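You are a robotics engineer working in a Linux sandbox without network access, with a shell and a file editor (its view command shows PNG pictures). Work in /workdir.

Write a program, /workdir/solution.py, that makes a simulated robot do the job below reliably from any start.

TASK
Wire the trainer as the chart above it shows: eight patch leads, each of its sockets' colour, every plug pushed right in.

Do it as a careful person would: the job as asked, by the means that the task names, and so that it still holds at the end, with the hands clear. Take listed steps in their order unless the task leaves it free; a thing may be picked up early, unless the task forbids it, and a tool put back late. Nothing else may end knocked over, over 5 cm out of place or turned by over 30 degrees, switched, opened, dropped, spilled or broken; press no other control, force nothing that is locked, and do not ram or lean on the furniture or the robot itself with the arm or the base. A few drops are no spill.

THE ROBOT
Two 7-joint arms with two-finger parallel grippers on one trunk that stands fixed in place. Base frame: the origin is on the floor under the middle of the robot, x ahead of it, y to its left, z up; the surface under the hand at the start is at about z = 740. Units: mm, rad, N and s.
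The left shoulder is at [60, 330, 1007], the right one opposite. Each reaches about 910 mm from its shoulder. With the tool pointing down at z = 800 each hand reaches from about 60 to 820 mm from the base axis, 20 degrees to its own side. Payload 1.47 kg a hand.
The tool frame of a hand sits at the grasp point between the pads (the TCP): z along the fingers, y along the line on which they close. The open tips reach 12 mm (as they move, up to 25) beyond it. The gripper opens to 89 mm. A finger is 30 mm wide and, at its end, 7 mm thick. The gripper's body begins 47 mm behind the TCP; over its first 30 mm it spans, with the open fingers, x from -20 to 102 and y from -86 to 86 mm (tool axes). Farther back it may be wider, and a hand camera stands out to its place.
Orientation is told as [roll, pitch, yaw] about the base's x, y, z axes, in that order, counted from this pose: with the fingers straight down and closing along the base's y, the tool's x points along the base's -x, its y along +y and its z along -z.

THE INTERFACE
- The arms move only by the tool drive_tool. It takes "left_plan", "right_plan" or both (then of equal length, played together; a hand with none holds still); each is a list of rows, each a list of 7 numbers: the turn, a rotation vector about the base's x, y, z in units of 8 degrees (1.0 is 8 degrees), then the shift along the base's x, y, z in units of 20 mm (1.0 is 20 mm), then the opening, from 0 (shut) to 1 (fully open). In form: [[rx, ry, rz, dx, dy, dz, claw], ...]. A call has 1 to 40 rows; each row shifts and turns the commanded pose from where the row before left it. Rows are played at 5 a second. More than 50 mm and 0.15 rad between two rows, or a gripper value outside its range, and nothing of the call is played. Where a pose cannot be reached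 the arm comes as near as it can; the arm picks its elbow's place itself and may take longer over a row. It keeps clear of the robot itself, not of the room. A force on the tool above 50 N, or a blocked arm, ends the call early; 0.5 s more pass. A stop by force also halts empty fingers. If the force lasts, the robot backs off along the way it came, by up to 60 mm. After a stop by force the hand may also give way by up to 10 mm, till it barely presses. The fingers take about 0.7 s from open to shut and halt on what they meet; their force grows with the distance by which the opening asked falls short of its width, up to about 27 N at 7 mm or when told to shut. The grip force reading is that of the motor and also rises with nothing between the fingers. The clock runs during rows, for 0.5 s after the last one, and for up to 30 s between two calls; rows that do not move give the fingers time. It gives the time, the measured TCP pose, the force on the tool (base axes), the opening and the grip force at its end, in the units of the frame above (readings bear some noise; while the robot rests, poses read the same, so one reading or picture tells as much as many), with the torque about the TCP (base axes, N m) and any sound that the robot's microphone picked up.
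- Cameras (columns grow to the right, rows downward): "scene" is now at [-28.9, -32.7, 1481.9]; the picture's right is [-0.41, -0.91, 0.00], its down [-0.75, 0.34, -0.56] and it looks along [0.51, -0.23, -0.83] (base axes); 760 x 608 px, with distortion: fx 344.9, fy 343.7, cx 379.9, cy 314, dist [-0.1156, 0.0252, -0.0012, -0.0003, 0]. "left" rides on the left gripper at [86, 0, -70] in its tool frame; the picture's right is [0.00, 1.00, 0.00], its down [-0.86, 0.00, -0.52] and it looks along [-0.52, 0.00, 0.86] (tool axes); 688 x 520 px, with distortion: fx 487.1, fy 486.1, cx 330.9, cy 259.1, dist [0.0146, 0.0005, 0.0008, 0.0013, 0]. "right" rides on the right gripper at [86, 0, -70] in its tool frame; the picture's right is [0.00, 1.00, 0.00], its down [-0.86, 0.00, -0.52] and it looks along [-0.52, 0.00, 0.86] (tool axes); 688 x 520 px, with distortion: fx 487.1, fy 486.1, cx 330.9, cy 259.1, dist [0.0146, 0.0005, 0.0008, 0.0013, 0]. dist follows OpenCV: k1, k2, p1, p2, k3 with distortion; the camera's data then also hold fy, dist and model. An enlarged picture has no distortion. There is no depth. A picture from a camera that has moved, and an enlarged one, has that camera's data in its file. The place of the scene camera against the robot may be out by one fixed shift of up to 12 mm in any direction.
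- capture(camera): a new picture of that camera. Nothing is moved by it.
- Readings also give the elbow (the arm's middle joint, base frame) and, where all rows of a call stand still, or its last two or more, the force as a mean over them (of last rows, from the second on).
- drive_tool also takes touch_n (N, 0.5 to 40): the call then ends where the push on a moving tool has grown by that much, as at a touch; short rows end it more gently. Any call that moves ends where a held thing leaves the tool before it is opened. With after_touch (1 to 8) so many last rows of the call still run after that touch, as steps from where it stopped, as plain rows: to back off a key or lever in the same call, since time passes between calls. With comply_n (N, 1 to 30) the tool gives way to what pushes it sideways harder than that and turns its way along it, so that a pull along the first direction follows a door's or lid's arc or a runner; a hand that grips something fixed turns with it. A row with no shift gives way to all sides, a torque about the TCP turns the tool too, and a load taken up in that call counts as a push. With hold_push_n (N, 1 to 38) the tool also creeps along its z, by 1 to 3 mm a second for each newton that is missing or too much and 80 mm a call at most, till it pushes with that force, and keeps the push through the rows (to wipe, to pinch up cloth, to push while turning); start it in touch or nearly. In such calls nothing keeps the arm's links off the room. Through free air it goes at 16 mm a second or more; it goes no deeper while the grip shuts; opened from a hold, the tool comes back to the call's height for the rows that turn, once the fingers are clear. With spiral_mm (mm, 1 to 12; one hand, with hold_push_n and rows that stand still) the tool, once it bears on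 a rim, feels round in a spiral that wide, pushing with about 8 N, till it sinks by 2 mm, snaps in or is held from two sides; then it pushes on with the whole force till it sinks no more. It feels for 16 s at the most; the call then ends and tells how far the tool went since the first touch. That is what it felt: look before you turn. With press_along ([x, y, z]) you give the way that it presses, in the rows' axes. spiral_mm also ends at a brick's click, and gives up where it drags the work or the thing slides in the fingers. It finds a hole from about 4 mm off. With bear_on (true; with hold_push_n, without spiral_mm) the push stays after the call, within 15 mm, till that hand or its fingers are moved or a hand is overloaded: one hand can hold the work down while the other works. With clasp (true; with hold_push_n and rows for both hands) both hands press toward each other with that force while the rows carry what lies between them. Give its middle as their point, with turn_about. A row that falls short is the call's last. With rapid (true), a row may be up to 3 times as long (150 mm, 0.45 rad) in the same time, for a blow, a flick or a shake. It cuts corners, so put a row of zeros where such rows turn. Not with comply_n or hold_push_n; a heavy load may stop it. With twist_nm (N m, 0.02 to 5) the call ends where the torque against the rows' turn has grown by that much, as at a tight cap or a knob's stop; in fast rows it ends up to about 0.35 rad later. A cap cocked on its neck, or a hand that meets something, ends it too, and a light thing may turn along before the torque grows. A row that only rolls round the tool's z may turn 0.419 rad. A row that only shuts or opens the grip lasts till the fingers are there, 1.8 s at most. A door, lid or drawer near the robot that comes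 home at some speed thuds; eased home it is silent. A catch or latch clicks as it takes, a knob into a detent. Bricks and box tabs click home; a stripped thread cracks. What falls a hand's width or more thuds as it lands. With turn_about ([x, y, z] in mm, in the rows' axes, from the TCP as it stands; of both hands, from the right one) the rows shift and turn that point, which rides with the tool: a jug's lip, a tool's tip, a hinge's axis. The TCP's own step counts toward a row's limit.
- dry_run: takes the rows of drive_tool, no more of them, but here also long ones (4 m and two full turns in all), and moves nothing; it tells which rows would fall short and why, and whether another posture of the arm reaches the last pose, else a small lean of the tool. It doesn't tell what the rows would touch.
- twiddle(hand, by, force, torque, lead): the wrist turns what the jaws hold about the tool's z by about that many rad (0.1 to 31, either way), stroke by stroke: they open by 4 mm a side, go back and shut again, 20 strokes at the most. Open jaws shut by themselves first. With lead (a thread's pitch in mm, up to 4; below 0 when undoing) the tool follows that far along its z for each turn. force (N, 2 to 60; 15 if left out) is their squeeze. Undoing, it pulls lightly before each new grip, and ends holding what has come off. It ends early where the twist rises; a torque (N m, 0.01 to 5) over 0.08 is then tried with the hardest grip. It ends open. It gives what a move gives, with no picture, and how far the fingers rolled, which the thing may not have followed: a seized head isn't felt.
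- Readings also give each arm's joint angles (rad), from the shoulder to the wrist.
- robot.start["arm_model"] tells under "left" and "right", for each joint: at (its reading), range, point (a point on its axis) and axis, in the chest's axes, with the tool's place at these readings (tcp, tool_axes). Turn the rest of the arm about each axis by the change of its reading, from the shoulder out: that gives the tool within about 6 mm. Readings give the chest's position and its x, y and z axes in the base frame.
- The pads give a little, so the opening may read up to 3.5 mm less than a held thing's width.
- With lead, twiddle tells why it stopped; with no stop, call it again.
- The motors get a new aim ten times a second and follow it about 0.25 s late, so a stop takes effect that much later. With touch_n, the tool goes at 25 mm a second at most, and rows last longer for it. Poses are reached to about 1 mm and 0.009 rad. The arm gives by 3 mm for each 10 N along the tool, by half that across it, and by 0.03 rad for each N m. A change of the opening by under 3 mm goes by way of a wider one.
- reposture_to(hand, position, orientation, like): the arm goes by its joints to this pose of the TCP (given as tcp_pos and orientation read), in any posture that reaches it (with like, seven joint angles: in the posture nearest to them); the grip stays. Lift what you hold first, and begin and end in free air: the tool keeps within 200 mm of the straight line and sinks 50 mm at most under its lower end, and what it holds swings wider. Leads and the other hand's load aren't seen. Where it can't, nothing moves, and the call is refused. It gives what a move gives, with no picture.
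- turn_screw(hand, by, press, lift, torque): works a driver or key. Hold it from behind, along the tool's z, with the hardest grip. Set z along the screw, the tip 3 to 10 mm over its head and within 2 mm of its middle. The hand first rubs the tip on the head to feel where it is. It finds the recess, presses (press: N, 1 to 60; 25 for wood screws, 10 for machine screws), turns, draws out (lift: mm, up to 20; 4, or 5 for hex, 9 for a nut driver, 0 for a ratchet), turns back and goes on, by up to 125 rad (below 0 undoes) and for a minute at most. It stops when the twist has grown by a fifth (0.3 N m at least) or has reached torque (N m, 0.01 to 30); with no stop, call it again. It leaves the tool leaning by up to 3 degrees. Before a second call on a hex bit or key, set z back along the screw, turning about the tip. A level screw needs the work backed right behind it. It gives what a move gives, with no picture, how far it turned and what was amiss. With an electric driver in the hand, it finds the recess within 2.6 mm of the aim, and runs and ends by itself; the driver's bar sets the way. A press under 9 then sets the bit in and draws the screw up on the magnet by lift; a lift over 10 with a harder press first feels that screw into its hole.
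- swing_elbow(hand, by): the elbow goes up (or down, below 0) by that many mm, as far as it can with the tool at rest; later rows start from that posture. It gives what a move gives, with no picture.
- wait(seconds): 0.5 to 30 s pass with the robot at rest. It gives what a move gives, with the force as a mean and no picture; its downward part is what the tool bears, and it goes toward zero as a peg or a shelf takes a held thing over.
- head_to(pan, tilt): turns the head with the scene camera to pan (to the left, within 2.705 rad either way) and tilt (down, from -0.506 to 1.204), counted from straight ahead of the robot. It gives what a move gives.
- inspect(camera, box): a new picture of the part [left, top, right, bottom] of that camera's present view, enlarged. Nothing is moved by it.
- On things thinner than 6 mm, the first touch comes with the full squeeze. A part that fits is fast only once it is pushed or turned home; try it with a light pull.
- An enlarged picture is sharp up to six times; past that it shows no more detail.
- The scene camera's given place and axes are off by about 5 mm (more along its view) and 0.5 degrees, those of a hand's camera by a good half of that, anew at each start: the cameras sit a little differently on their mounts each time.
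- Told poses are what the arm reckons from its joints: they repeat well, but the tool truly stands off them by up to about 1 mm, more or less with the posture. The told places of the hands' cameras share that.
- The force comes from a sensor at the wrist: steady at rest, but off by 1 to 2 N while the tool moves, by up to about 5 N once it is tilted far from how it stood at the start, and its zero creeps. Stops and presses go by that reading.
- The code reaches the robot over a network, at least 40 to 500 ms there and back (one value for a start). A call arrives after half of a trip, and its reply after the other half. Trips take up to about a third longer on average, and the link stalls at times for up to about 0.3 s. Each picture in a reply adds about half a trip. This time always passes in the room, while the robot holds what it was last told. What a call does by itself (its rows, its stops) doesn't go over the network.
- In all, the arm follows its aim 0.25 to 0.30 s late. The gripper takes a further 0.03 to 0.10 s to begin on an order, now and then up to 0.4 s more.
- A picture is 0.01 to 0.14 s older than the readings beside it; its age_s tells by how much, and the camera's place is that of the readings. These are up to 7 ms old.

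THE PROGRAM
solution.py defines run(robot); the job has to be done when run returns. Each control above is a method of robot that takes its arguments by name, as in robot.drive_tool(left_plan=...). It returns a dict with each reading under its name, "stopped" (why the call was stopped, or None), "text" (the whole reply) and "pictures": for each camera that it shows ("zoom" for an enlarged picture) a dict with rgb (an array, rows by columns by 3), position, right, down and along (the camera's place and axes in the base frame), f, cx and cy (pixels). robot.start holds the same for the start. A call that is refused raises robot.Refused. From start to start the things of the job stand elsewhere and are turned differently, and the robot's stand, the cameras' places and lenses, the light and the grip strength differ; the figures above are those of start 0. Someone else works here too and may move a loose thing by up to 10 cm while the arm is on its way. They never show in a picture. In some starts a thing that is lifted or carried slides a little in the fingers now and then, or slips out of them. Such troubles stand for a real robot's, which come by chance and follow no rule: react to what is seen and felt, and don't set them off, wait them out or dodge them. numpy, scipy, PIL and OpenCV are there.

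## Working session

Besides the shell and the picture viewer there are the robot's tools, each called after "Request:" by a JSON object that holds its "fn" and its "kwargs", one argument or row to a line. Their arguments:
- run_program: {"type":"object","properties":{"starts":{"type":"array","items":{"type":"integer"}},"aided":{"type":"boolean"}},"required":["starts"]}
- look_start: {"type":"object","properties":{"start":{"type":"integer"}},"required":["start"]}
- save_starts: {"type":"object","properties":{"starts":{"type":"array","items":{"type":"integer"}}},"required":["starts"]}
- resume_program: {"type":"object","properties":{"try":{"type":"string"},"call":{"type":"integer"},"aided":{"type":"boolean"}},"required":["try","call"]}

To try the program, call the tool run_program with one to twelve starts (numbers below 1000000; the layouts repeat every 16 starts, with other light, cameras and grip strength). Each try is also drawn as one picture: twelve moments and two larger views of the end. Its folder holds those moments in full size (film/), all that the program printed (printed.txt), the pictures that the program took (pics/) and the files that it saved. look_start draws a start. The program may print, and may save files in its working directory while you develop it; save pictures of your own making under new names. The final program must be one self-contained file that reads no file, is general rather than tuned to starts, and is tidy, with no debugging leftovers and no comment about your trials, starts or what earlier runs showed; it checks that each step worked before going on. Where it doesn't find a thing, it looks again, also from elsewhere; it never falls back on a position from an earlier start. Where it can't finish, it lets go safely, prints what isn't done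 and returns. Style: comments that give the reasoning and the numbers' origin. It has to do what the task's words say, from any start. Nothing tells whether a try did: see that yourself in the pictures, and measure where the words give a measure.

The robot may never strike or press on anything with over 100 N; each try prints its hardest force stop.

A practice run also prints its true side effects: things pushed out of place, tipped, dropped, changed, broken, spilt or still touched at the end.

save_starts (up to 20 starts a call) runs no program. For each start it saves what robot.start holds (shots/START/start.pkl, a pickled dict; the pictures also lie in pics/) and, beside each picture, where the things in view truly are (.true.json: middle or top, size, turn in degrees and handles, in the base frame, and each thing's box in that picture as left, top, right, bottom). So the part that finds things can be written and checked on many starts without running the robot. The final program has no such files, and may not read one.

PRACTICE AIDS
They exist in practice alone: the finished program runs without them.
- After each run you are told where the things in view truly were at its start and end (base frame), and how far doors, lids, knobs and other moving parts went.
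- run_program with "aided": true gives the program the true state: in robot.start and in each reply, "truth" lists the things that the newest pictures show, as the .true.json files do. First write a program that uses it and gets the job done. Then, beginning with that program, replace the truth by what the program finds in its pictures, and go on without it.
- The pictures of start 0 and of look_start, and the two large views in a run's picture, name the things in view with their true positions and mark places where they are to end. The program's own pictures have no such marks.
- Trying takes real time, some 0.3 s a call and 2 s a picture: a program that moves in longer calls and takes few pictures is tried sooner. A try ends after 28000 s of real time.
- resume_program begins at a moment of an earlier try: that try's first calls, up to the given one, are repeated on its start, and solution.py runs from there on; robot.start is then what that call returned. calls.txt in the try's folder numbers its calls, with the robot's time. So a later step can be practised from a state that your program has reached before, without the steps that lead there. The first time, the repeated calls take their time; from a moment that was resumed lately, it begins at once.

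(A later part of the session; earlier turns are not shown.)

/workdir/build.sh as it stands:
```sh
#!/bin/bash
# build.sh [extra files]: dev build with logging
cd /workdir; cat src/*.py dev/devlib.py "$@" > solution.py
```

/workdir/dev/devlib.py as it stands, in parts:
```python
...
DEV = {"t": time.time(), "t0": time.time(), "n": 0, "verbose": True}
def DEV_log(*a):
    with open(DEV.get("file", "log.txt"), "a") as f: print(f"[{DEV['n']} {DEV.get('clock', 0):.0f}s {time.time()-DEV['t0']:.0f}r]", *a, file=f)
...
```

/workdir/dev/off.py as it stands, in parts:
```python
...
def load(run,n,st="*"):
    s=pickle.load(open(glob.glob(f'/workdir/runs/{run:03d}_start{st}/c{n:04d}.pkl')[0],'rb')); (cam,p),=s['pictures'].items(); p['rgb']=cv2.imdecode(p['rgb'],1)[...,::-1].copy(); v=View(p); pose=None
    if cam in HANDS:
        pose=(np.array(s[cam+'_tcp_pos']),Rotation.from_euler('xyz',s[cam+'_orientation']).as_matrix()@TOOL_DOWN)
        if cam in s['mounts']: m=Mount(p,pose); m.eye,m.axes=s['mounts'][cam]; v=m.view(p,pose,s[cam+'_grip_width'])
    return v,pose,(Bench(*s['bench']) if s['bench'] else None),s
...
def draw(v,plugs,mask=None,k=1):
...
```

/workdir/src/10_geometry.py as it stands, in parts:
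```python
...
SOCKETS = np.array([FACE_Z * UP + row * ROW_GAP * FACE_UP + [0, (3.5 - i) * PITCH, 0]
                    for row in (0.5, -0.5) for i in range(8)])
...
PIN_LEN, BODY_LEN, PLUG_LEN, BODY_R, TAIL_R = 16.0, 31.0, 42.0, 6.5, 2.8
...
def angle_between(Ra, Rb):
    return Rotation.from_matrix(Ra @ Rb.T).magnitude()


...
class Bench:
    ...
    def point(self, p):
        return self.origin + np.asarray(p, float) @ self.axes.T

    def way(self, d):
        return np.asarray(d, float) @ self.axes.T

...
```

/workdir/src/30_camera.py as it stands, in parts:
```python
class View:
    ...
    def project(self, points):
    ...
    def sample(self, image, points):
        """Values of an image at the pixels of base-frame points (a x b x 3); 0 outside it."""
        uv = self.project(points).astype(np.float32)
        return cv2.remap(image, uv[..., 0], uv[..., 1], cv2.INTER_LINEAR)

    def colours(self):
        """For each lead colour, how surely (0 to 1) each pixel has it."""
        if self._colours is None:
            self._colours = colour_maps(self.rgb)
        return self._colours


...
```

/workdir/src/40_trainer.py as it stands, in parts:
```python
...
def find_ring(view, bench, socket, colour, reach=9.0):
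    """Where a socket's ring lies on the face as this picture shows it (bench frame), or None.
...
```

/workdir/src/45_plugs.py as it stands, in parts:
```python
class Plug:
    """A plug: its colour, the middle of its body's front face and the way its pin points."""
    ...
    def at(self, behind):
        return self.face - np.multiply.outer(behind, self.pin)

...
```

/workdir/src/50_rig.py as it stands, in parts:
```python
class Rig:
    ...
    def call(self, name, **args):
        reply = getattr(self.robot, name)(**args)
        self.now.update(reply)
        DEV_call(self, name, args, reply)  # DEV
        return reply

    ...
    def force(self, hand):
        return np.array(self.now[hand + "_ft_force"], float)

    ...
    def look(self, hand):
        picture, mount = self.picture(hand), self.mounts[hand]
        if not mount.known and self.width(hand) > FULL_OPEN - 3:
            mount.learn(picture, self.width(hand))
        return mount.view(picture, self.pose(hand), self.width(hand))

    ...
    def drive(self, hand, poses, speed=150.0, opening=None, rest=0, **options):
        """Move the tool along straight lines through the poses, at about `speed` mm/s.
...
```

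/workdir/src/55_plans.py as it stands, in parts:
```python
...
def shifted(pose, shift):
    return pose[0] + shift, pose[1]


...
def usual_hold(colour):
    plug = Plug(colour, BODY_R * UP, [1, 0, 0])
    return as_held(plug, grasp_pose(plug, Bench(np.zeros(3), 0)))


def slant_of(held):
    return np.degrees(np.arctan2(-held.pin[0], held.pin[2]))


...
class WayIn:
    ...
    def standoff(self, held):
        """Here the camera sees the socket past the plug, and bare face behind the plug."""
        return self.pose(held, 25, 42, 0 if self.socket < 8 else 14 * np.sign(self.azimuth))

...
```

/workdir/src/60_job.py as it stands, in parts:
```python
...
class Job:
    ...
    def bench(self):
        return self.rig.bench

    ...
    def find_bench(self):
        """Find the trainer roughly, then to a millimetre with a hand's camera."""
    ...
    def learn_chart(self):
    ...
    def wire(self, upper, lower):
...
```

```bash
cd /workdir && cat > tmp/a.py <<'E'
exec(open('dev/off.py').read())
ims=[]
for st,n in ((4,24),(4,43),(4,65),(4,82),(4,49),(4,71)):
    v,pose,b,s=load(10,n,st)
    u=usual_hold('green'); p=Plug('green',pose[0]+pose[1]@u.face,pose[1]@u.pin)
    im=draw(v,[p] if n not in (49,71) else [],k=2)
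    ims.append(im[200:900,400:940])
cv2.imwrite('tmp/a.png',np.vstack([np.hstack(ims[:3]),np.hstack(ims[3:])]))
E
python tmp/a.py
```

```text
(no output)
```

View /workdir/tmp/a.png

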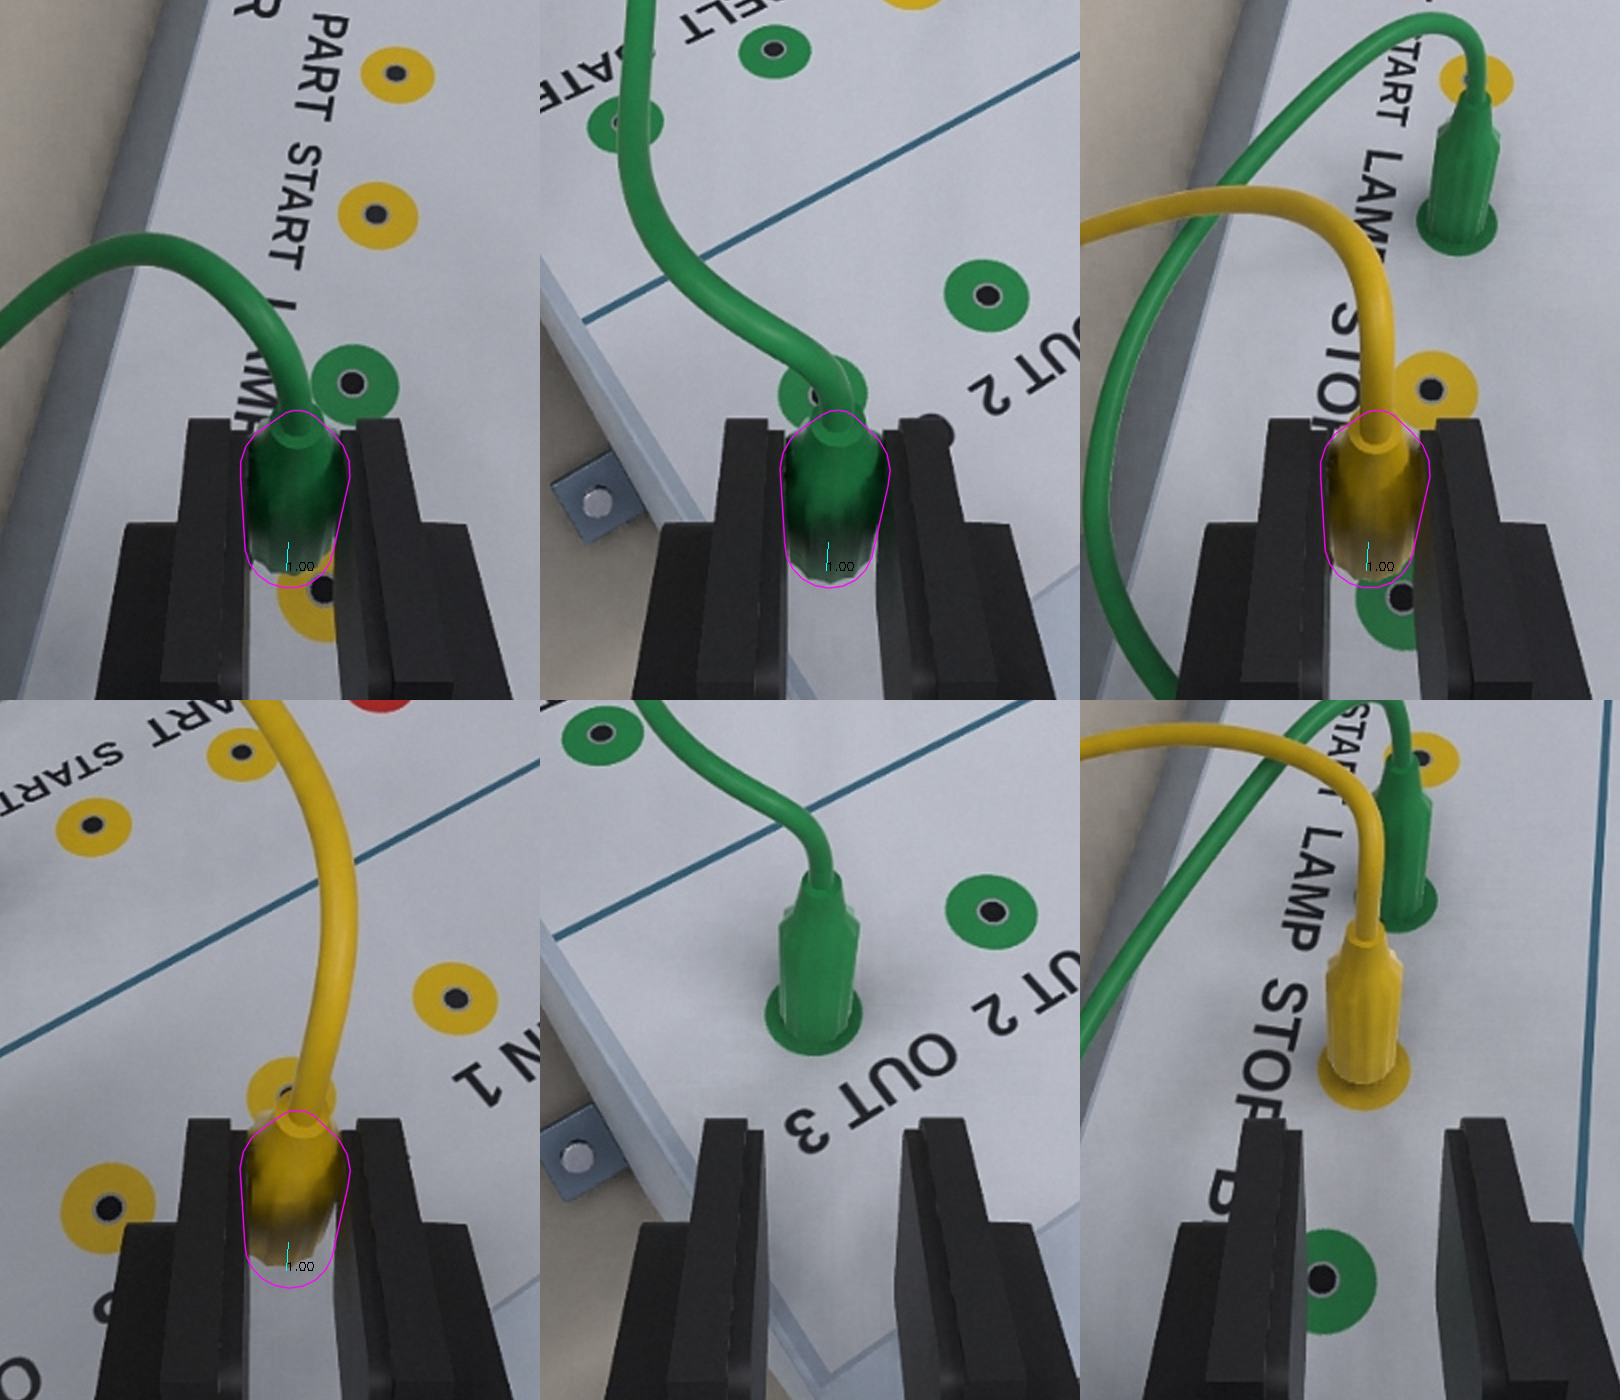

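```bash
cd /workdir && cat > dev/e8.py <<'E'
class Done(Exception): pass
def truth_plug(rig,colour,near):
    r=rig.call("capture",camera="scene")
    t=[np.array(x.get("middle",x.get("top"))) for x in r.get("truth",[]) if x.get("name","").endswith("plug")]
    t=[p for p in t if np.linalg.norm(p-near)<40]
    return t[0] if t else None
def insert(self, way, colour):
    rig,hand=self.rig,way.hand
    view=rig.look(hand); held=usual_hold(colour)
    near = [s for s in range(16) if s not in self.plugged and np.linalg.norm(SOCKETS[s] - SOCKETS[way.socket]) < 130]
    rings = {s: find_ring(view, self.bench, s, self.colours[s]) for s in near}
    offsets = [(p - SOCKETS[s], 4 if s == way.socket else 1) for s, p in rings.items() if p is not None]
    way.hole = self.bench.point(SOCKETS[way.socket] + np.average([o for o, _ in offsets], 0, [w for _, w in offsets]))
    M=np.array([-way.out,way.back,way.aside])
    def tip():
        p,a=rig.pose(hand); return M@(p+a@held.at(-PIN_LEN)-way.hole)
    for back,aside,opts in ((1.5,0,dict(hold_push_n=22,spiral_mm=4)),(4,0,dict(hold_push_n=22,spiral_mm=4)),(-1.5,0,dict(hold_push_n=22,spiral_mm=4)),(1.5,3,dict(hold_push_n=22,spiral_mm=4,comply_n=4)),(1.5,0,dict(hold_push_n=22,comply_n=3)),(3,-2,dict(hold_push_n=30,spiral_mm=5))):
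        rig.drive(hand,[way.pose(held,2,back,aside)],60)
        DEV_log("TRY",back,aside,opts,"tip",tip())
        try: rig.drive(hand,[],rest=5 if 'spiral_mm' in opts else 15,press_along=(-way.out).tolist(),**opts)
        except rig.robot.Refused as e: DEV_log("REF",e); continue
        DEV_log("   tip",tip(),"F",M@rig.force(hand),"T",rig.now[hand+"_torque"],"turn",np.degrees(angle_between(rig.pose(hand)[1],way.pose(held,0)[1])),[l for l in rig.now["text"].split("\n") if not l.startswith(("left","right","chest","head","clock","truth"))][:4])
        rig.look(hand)
        p=rig.pose(hand); rig.drive(hand,[shifted(p,24*way.out)],25); DEV_log("   out",tip())
        rig.drive(hand,[way.standoff(held)],80); DEV_log("   err",rig.pose(hand)[0]-way.standoff(held)[0]); rig.look(hand)
    raise Done
Job.insert=insert
def run(robot):
    job=Job(robot)
    job.find_bench(); job.learn_chart()
    try: job.wire(7,12)
    except Done: pass
E
./build.sh dev/e8.py; python -c "import solution"; python -c "
import json;print(json.dumps(json.load(open('shots/4/pics/000_scene.true.json')))[:700])"; ls shots/4 shots/4/pics
```

```text
{"time_s": 0.0, "things": [{"name": "red patch lead", "centre": [469.0, 352.0, 745.0], "corners": [[478.0, 276.0, 746.0], [483.0, 407.0, 748.0], [448.0, 402.0, 749.0], [452.0, 290.0, 746.0]], "top_z": 750.0, "box": [221, 308, 282, 330]}, {"name": "red plug", "centre": [443.0, 263.0, 746.0], "size": [13.0, 13.0, 52.0], "yaw": -18.0, "tilt": 90, "foot_top_z": [738.0, 754.0], "box": [273, 326, 296, 337]}, {"name": "red plug", "centre": [468.0, 250.0, 746.0], "size": [13.0, 13.0, 52.0], "yaw": -21.0, "tilt": 90, "foot_top_z": [738.0, 754.0], "box": [282, 317, 304, 329]}, {"name": "blue patch lead", "centre": [628.0, 492.0, 743.0], "corners": [[656.0, 545.0, 742.0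], [629.0, 551.0, 742.0], [591.0,
shots/4:
pics
start.pkl

shots/4/pics:
000_left.json
000_left.png
000_left.true.json
000_right.json
000_right.png
000_right.true.json
000_scene.json
000_scene.png
000_scene.true.json
```

Request:
{"fn": "run_program", "kwargs": {
  "starts": [4,9],
  "aided": true
}}

```text
start 4: the program ran to its end; ended at 149 s after 60 calls; force stops 0; side effects: patch out one lead a is still touched; picture: runs/011_start4/film.png
truly, at the start (base frame, mm): red patch lead middle [469.0, 352.0, 745.0]; red plug middle [443.0, 263.0, 746.0], turned -18.0 degrees; red plug middle [468.0, 250.0, 746.0], turned -21.0 degrees; blue patch lead middle [628.0, 492.0, 743.0]; blue plug middle [583.0, 401.0, 746.0], turned -16.0 degrees; blue plug middle [619.0, 391.0, 746.0], turned -16.0 degrees; yellow patch lead middle [343.0, 355.0, 743.0]; yellow plug middle [344.0, 254.0, 746.0], turned 11.0 degrees; yellow plug middle [381.0, 261.0, 746.0], turned 11.0 degrees; yellow patch lead middle [533.0, -272.0, 743.0]; yellow plug middle [504.0, -175.0, 746.0], turned 6.0 degrees; yellow plug middle [542.0, -171.0, 746.0], turned 6.0 degrees; yellow patch lead middle [414.0, 440.0, 743.0]; yellow plug middle [418.0, 339.0, 746.0], turned 13.0 degrees; yellow plug middle [455.0, 348.0, 746.0], turned 13.0 degrees; green patch lead middle [442.0, -129.0, 748.0]
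truly, at the end (base frame, mm): red patch lead middle [469.0, 352.0, 745.0]; red plug middle [443.0, 263.0, 746.0], turned -18.0 degrees; red plug middle [468.0, 250.0, 746.0], turned -21.0 degrees; blue patch lead middle [628.0, 492.0, 743.0]; blue plug middle [583.0, 401.0, 746.0], turned -16.0 degrees; blue plug middle [619.0, 391.0, 746.0], turned -16.0 degrees; yellow patch lead middle [343.0, 355.0, 743.0]; yellow plug middle [344.0, 254.0, 746.0], turned 11.0 degrees; yellow plug middle [381.0, 261.0, 746.0], turned 11.0 degrees; yellow patch lead middle [533.0, -272.0, 743.0]; yellow plug middle [504.0, -175.0, 746.0], turned 6.0 degrees; yellow plug middle [542.0, -171.0, 746.0], turned 6.0 degrees; yellow patch lead middle [414.0, 440.0, 743.0]; yellow plug middle [418.0, 339.0, 746.0], turned 13.0 degrees; yellow plug middle [455.0, 348.0, 746.0], turned 13.0 degrees; green patch lead middle [396.0, 97.0, 785.0]

start 9: the program ran to its end; ended at 189 s after 59 calls; force stops 0; side effects: patch out one lead b is still touched; picture: runs/011_start9/film.png
truly, at the start (base frame, mm): red patch lead middle [522.0, 179.0, 743.0]; red plug middle [482.0, 86.0, 746.0], turned -13.0 degrees; red plug middle [519.0, 78.0, 746.0], turned -13.0 degrees; blue patch lead middle [657.0, 310.0, 743.0]; blue plug middle [640.0, 210.0, 746.0], turned 1.0 degrees; blue plug middle [678.0, 211.0, 746.0], turned 1.0 degrees; yellow patch lead middle [499.0, 305.0, 743.0]; yellow plug middle [482.0, 204.0, 746.0], turned 1.0 degrees; yellow plug middle [520.0, 205.0, 746.0], turned 1.0 degrees; yellow patch lead middle [590.0, -414.0, 743.0]; yellow plug middle [556.0, -318.0, 746.0], turned 8.0 degrees; yellow plug middle [594.0, -313.0, 746.0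], turned 8.0 degrees; yellow patch lead middle [580.0, 278.0, 743.0]; yellow plug middle [564.0, 178.0, 746.0], turned 1.0 degrees; yellow plug middle [602.0, 179.0, 746.0], turned 1.0 degrees; green patch lead middle [457.0, -317.0, 743.0]
truly, at the end (base frame, mm): red patch lead middle [522.0, 179.0, 743.0]; red plug middle [482.0, 86.0, 746.0], turned -13.0 degrees; red plug middle [519.0, 78.0, 746.0], turned -13.0 degrees; blue patch lead middle [657.0, 310.0, 743.0]; blue plug middle [640.0, 210.0, 746.0], turned 1.0 degrees; blue plug middle [678.0, 211.0, 746.0], turned 1.0 degrees; yellow patch lead middle [499.0, 305.0, 743.0]; yellow plug middle [482.0, 204.0, 746.0], turned 1.0 degrees; yellow plug middle [520.0, 205.0, 746.0], turned 1.0 degrees; yellow patch lead middle [590.0, -414.0, 743.0]; yellow plug middle [556.0, -318.0, 746.0], turned 8.0 degrees; yellow plug middle [594.0, -313.0, 746.0], turned 8.0 degrees; yellow patch lead middle [580.0, 278.0, 743.0]; yellow plug middle [564.0, 178.0, 746.0], turned 1.0 degrees; yellow plug middle [602.0, 179.0, 746.0], turned 1.0 degrees; green patch lead middle [466.0, -17.0, 774.0]
```

```bash
cd /workdir && for s in 4 9; do echo "#### $s"; sed -n '/TRY/,$p' runs/011_start$s/log.txt | grep -v "drive_tool.*\] $" | cut -c1-420 ; done
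```

```text
#### 4
[25 46s 80r] TRY 1.5 0 {'hold_push_n': 22, 'spiral_mm': 4} tip [-1.7   2.09  0.2 ]
[26 46s 93r]     drive_tool right 5.8s 12.7r [511.   66.8 822. ] F [-2.   0.5  1.1] w 12.0 q [-0.64  1.38  1.22  2.21 -0.07 -0.09 -2.35] stopped in row 5 (right hand): it sank and bears again, or is held from two sides; the commanded pose is now the measured one
[26 51s 93r]    tip [17.4  -5.92 -1.2 ] F [-2.19 -0.6  -0.54] T [0.01, 0.01, 0.0] turn 9.695667111436585 ['the right tool went since the first touch: [7.5, 0.2, -7.5]', 'heard: snap', 'stopped in row 5 (right hand): it sank and bears again, or is held from two sides; the commanded pose is now the measured one']
[28 53s 98r]    out [-6.2  -5.03 -1.11]
[29 55s 101r]    err [-0.36  0.25 -0.17]
[31 56s 106r] TRY 4 0 {'hold_push_n': 22, 'spiral_mm': 4} tip [-1.77  3.01 -0.16]
[32 74s 138r]    tip [ 3.9   2.51 -0.44] F [-9.33  2.53 -2.45] T [-0.04, 0.07, -0.05] turn 1.3330865082393741 ['the right tool went since the first touch: [0.4, 0.2, -1.6]']
[34 76s 141r]    out [-15.26   4.92   1.35]
[35 77s 143r]    err [-0.56 -0.15 -0.07]
[37 79s 146r] TRY -1.5 0 {'hold_push_n': 22, 'spiral_mm': 4} tip [-1.08 -1.66  0.27]
[38 79s 162r]     drive_tool right 12.9s 15.8r [503.1  76.3 827.4] F [ 0.6 -0.1 -1.2] w 12.0 q [-0.55  1.23  1.16  2.26 -0.19 -0.24 -2.11] stopped in row 5 (right hand): it sank and bears again, or is held from two sides; the commanded pose is now the measured one
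[38 92s 162r]    tip [ 10.73 -11.2   -1.52] F [ 1.27  0.02 -0.43] T [0.03, -0.02, -0.03] turn 4.417927505976848 ['the right tool went since the first touch: [4.8, 5.2, -7.1]', 'stopped in row 5 (right hand): it sank and bears again, or is held from two sides; the commanded pose is now the measured one']
[40 94s 166r]    out [-14.13 -11.38  -1.29]
[41 95s 167r]    err [-0.96 -0.45 -0.57]
[43 97s 171r] TRY 1.5 3 {'hold_push_n': 22, 'spiral_mm': 4, 'comply_n': 4} tip [-1.13  1.83  3.62]
[44 114s 196r]    tip [4.9  0.12 3.23] F [-9.4   1.12 -2.99] T [-0.03, 0.08, -0.04] turn 0.3340299144756494 ['the right tool went since the first touch: [-0.3, 0.2, -0.8]']
[46 116s 200r]    out [-13.66   3.6    4.72]
[47 118s 201r]    err [0.74 0.75 0.93]
[49 119s 204r] TRY 1.5 0 {'hold_push_n': 22, 'comply_n': 3} tip [-0.71  1.37 -0.81]
[50 123s 208r]    tip [ 5.81 -1.2  -0.69] F [-22.06   2.84   0.37] T [0.01, -0.06, -0.05] turn 1.2285298802383628 []
[52 125s 211r]    out [-4.77  4.47 -1.57]
[53 126s 213r]    err [-0.36  0.25  1.03]
[55 128s 216r] TRY 3 -2 {'hold_push_n': 30, 'spiral_mm': 5} tip [-0.43  3.36 -2.26]
[56 145s 241r]    tip [ 5.82  8.99 -1.01] F [-9.9  -0.76  4.87] T [0.13, -0.22, 0.01] turn 1.0808633948719102 ['the right tool went since the first touch: [1.0, -6.1, 0.8]']
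[58 147s 246r]    out [-11.9   11.96  -5.75]
[59 149s 249r]    err [-0.16  0.25 -0.17]
#### 9
[24 60s 88r] TRY 1.5 0 {'hold_push_n': 22, 'spiral_mm': 4} tip [-1.78  1.52  0.04]
[25 77s 125r]    tip [2.89 2.21 2.93] F [-11.1    0.62   4.13] T [0.02, -0.18, 0.01] turn 1.2078237970882868 ['the right tool went since the first touch: [4.7, -2.2, -1.2]']
[27 80s 129r]    out [-15.44   4.42  -1.68]
[28 81s 131r]    err [-0.5   0.1   0.32]
[30 83s 135r] TRY 4 0 {'hold_push_n': 22, 'spiral_mm': 4} tip [-0.99  4.37 -0.84]
[31 101s 158r]    tip [ 3.47  3.92 -1.05] F [-9.13  2.36 -2.07] T [-0.03, 0.04, -0.06] turn 0.37472513236397265 ['the right tool went since the first touch: [-0.1, 0.3, -0.9]']
[33 103s 162r]    out [-16.81   5.68  -0.42]
[34 105s 164r]    err [0.6  0.3  0.32]
[36 107s 167r] TRY -1.5 0 {'hold_push_n': 22, 'spiral_mm': 4} tip [-1.18 -0.83 -0.26]
[37 125s 192r]    tip [ 4.33 -3.18 -1.6 ] F [-7.85  0.44 -0.87] T [-0.01, 0.01, -0.01] turn 0.9850056730185336 ['the right tool went since the first touch: [0.0, 0.3, -1.2]']
[39 127s 197r]    out [-16.17  -0.31  -0.76]
[40 129s 199r]    err [ 0.1  -0.5   0.02]
[42 131s 202r] TRY 1.5 3 {'hold_push_n': 22, 'spiral_mm': 4, 'comply_n': 4} tip [-1.45  1.6   2.94]
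[43 149s 227r]    tip [ 5.44 -0.66  1.57] F [-8.35  0.77 -1.29] T [-0.08, 0.06, -0.02] turn 1.5226198346143747 ['the right tool went since the first touch: [0.1, 0.5, -1.3]']
[45 151s 231r]    out [-14.98   2.76   2.46]
[46 153s 234r]    err [-0.    0.6   0.22]
[48 155s 237r] TRY 1.5 0 {'hold_push_n': 22, 'comply_n': 3} tip [-1.96  1.45  0.27]
[49 159s 246r]    tip [16.93 -9.14  0.08] F [-15.05  -6.46   1.51] T [0.03, -0.02, 0.11] turn 1.5043391275247024 []
[51 161s 254r]    out [4.18 0.69 0.12]
[52 163s 257r]    err [-0.8   0.1   0.42]
[54 165s 263r] TRY 3 -2 {'hold_push_n': 30, 'spiral_mm': 5} tip [-1.82  3.45 -1.2 ]
[55 184s 303r]    tip [21.56  9.86 -0.42] F [-8.9  -2.54  4.04] T [0.1, -0.03, 0.04] turn 0.624778080945611 ['the right tool went since the first touch: [3.7, -6.6, -0.8]']
[57 186s 309r]    out [ 3.27 15.06 -2.76]
[58 188s 312r]    err [-0.8   0.8   0.12]
```

```bash
cd /workdir && grep -h "stopped in" runs/010_start4/log.txt | sed 's/.*stopped in/stopped in/' | sort | uniq -c; cat > tmp/a.py <<'E'
exec(open('dev/off.py').read())
ims=[]
for run,st,n in ((10,4,24),(10,4,82),(10,5,24),(10,5,45),(10,5,88),(10,6,23),(10,6,40),(10,6,64),(10,9,23),(10,9,54),(11,4,30),(11,9,29)):
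    v,pose,b,s=load(run,n,st)
    u=usual_hold('green'); c=v.project(pose[0]+pose[1]@u.at(25)).astype(int)
    im=v.rgb[c[1]-60:c[1]+70,c[0]-42:c[0]+42,::-1]
    ims.append(cv2.resize(im,None,fx=3,fy=3,interpolation=cv2.INTER_CUBIC))
cv2.imwrite('tmp/a.png',np.vstack([np.hstack(ims[:6]),np.hstack(ims[6:])]))
E
python tmp/a.py
```

```text
      1 stopped in row 13 (right hand): the force on the tool changed by as much as was asked; the commanded pose now lies on the row's line, as far along as the tool got
      3 stopped in row 7 (right hand): the force on the tool changed by as much as was asked; the commanded pose now lies on the row's line, as far along as the tool got
      3 stopped in row 8 (right hand): the force on the tool changed by as much as was asked; the commanded pose now lies on the row's line, as far along as the tool got
```

View /workdir/tmp/a.png

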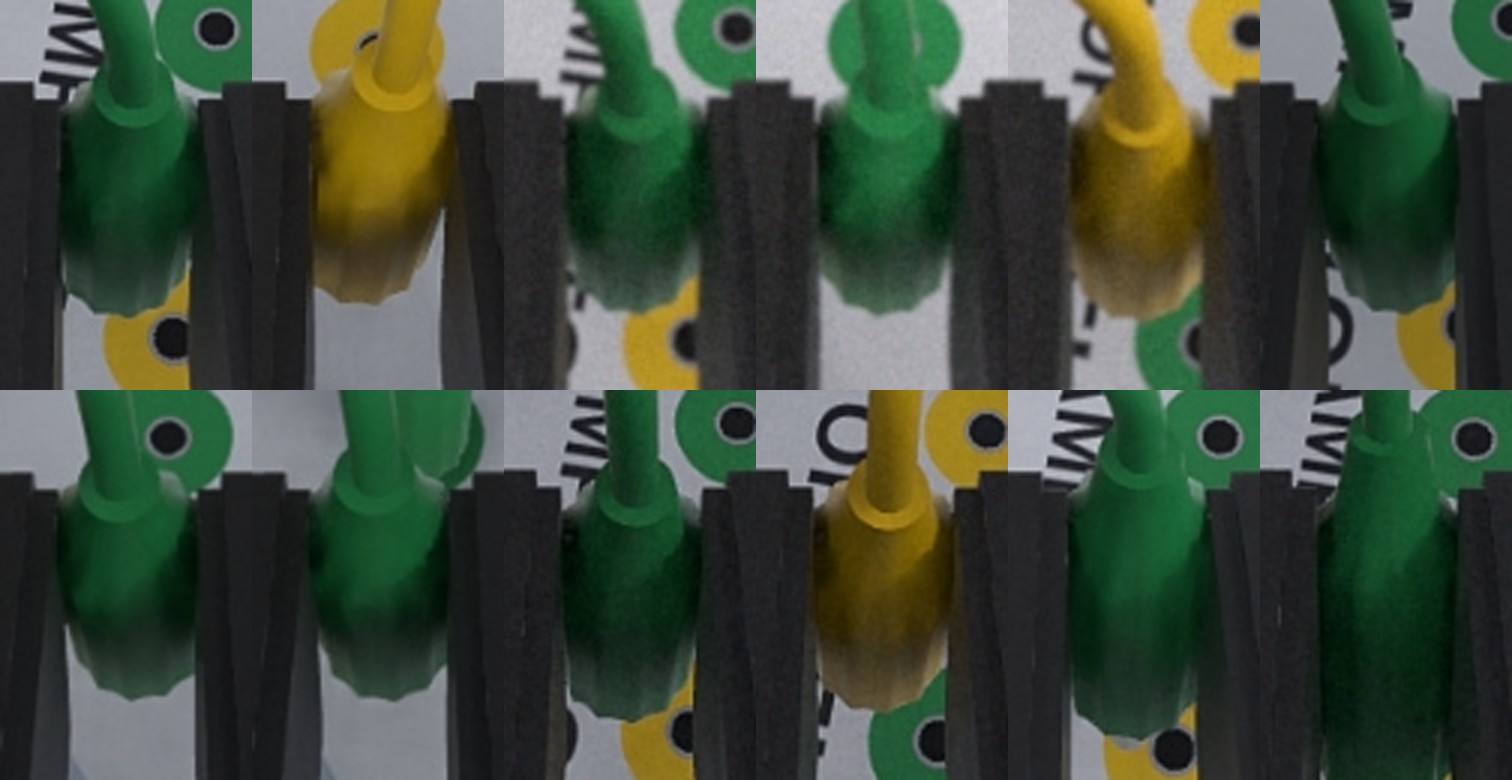

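```bash
cd /workdir && cat >> src/45_plugs.py <<'E'
def gripped_plug(view, pose, likely):
    """How a plug sits in the fingers (tool axes), or None if it can't be made out. `likely` gives
    its place along its own axis, which the camera can't tell, as it sees the plug nearly end-on.

    Two arcs show on the hand's side: the rim of the body's face, as the first sharp edge beyond the
    body, and the end of the tail, which is lighter than the cone below it."""
    back, side = np.cross(likely.pin, [0, 1, 0]), np.array([0, 1.0, 0])
    image = cv2.GaussianBlur(view.rgb.astype(np.float32), (0, 0), 0.8)
    shifts, asides, t = np.arange(-10, 10, 0.1), np.arange(-1.5, 1.6, 0.25), np.linspace(-0.9, 0.9, 15)[:, None]

    def arcs(behind, radius):
        points = (likely.at(behind) + radius * (np.cos(t) * back + np.sin(t) * side)
                  + shifts[:, None, None, None] * back + asides[:, None, None] * side)
        return view.sample(image, pose[0] + points.reshape(len(shifts), -1, 3) @ pose[1].T).reshape(points.shape)

    def step(values, reach):
        return np.roll(values, -reach, 0) - np.roll(values, reach, 0)

    rim = np.percentile(np.linalg.norm(step(arcs(0, BODY_R), 4), axis=3), 35, axis=2)[5:-5].max(1)
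    peaks = np.flatnonzero((rim == ndimage.maximum_filter1d(rim, 15)) & (rim > max(22, 0.3 * rim.max())))
    if not len(peaks):
        return None
    front = shifts[5 + peaks[0]]
    light = np.log(arcs(PLUG_LEN, TAIL_R).max(3) + 10).mean(2)
    # Taking off the broad change leaves the sharp one, without the shading of the cone.
    end = (step(light, 9) / 3 - step(light, 3))[10:-10].max(1)
    end *= np.exp(-((shifts[10:-10] + 0.5 * front) / 7) ** 2)
    rear = shifts[10 + end.argmax()] if end.max() > 0.02 else 0.0
    DEV_log("gripped", "front %.1f (%.0f) rear %.1f (%.3f)" % (front, rim[peaks[0]], rear, end.max()))  # DEV
    face = likely.face + front * back
    return Plug(likely.colour, face, face - likely.at(PLUG_LEN) - rear * back)


E
cat > tmp/a.py <<'E'
exec(open('dev/off.py').read())
ims=[]
L=[(10,4,24),(10,4,43),(10,4,65),(10,4,82),(10,5,24),(10,5,45),(10,5,88),(10,6,23),(10,6,40),(10,6,64),(10,9,23),(10,9,54),(11,4,30),(11,4,36),(11,4,42),(11,4,48),(11,9,29),(11,9,35)]
for run,st,n in L:
    v,pose,b,s=load(run,n,st)
    u=usual_hold('green'); c=v.project(pose[0]+pose[1]@u.at(25)).astype(int)
    h=gripped_plug(v,pose,u)
    im=v.rgb[c[1]-70:c[1]+90,c[0]-42:c[0]+42,::-1]
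    im=cv2.resize(im,None,fx=2,fy=2,interpolation=cv2.INTER_CUBIC)
    if h:
        back=np.cross(u.pin,[0,1,0])
        print('   slant %.1f tip back %.1f'%(slant_of(h),(h.at(-16)-u.at(-16))@back))
        for p in (h.at(0)+6.5*back,h.at(42)+2.8*back):
            uv=((v.project(pose[0]+pose[1]@p)-c+[42,70]+0.5)*2-0.5).astype(int); cv2.line(im,(uv[0]-6,uv[1]),(uv[0]+6,uv[1]),(255,0,255),1)
    ims.append(im)
cv2.imwrite('tmp/a.png',np.vstack([np.hstack(ims[:9]),np.hstack(ims[9:])]))
E
python tmp/a.py | paste - -
```

```text
[0 0s 0r] gripped front -1.9 (76) rear -1.0 (0.131)	[0 0s 0r] gripped front -0.9 (110) rear -1.2 (0.089)
[0 0s 0r] gripped front -1.1 (52) rear -0.5 (0.153)	[0 0s 0r] gripped front -3.0 (65) rear -2.2 (0.055)
[0 0s 0r] gripped front -2.1 (74) rear -0.1 (0.103)	[0 0s 0r] gripped front -2.0 (85) rear -0.3 (0.061)
[0 0s 0r] gripped front -1.3 (51) rear 0.3 (0.131)	[0 0s 0r] gripped front -2.0 (74) rear -1.4 (0.120)
[0 0s 0r] gripped front -2.3 (88) rear -0.8 (0.102)	[0 0s 0r] gripped front -2.1 (89) rear -1.4 (0.071)
[0 0s 0r] gripped front -0.5 (77) rear -0.3 (0.179)	[0 0s 0r] gripped front -1.3 (50) rear -0.1 (0.216)
[0 0s 0r] gripped front 1.1 (74) rear -3.2 (0.080)	[0 0s 0r] gripped front 3.8 (76) rear -5.3 (0.056)
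[0 0s 0r] gripped front 5.0 (97) rear -5.4 (0.051)	[0 0s 0r] gripped front 5.3 (92) rear -6.4 (0.046)
[0 0s 1r] gripped front 7.7 (85) rear -8.0 (0.087)	[0 0s 1r] gripped front 8.2 (83) rear -8.2 (0.076)
   slant 58.8 tip back -2.2	   slant 60.4 tip back -0.8
   slant 59.2 tip back -1.3	   slant 58.9 tip back -3.3
   slant 57.3 tip back -2.9	   slant 57.7 tip back -2.6
   slant 57.8 tip back -1.9	   slant 59.2 tip back -2.2
   slant 58.0 tip back -2.9	   slant 59.0 tip back -2.4
   slant 59.7 tip back -0.6	   slant 58.4 tip back -1.8
   slant 65.8 tip back 2.7	   slant 72.2 tip back 7.2
   slant 73.9 tip back 8.8	   slant 75.6 tip back 9.6
   slant 80.5 tip back 13.3	   slant 81.3 tip back 14.0
```

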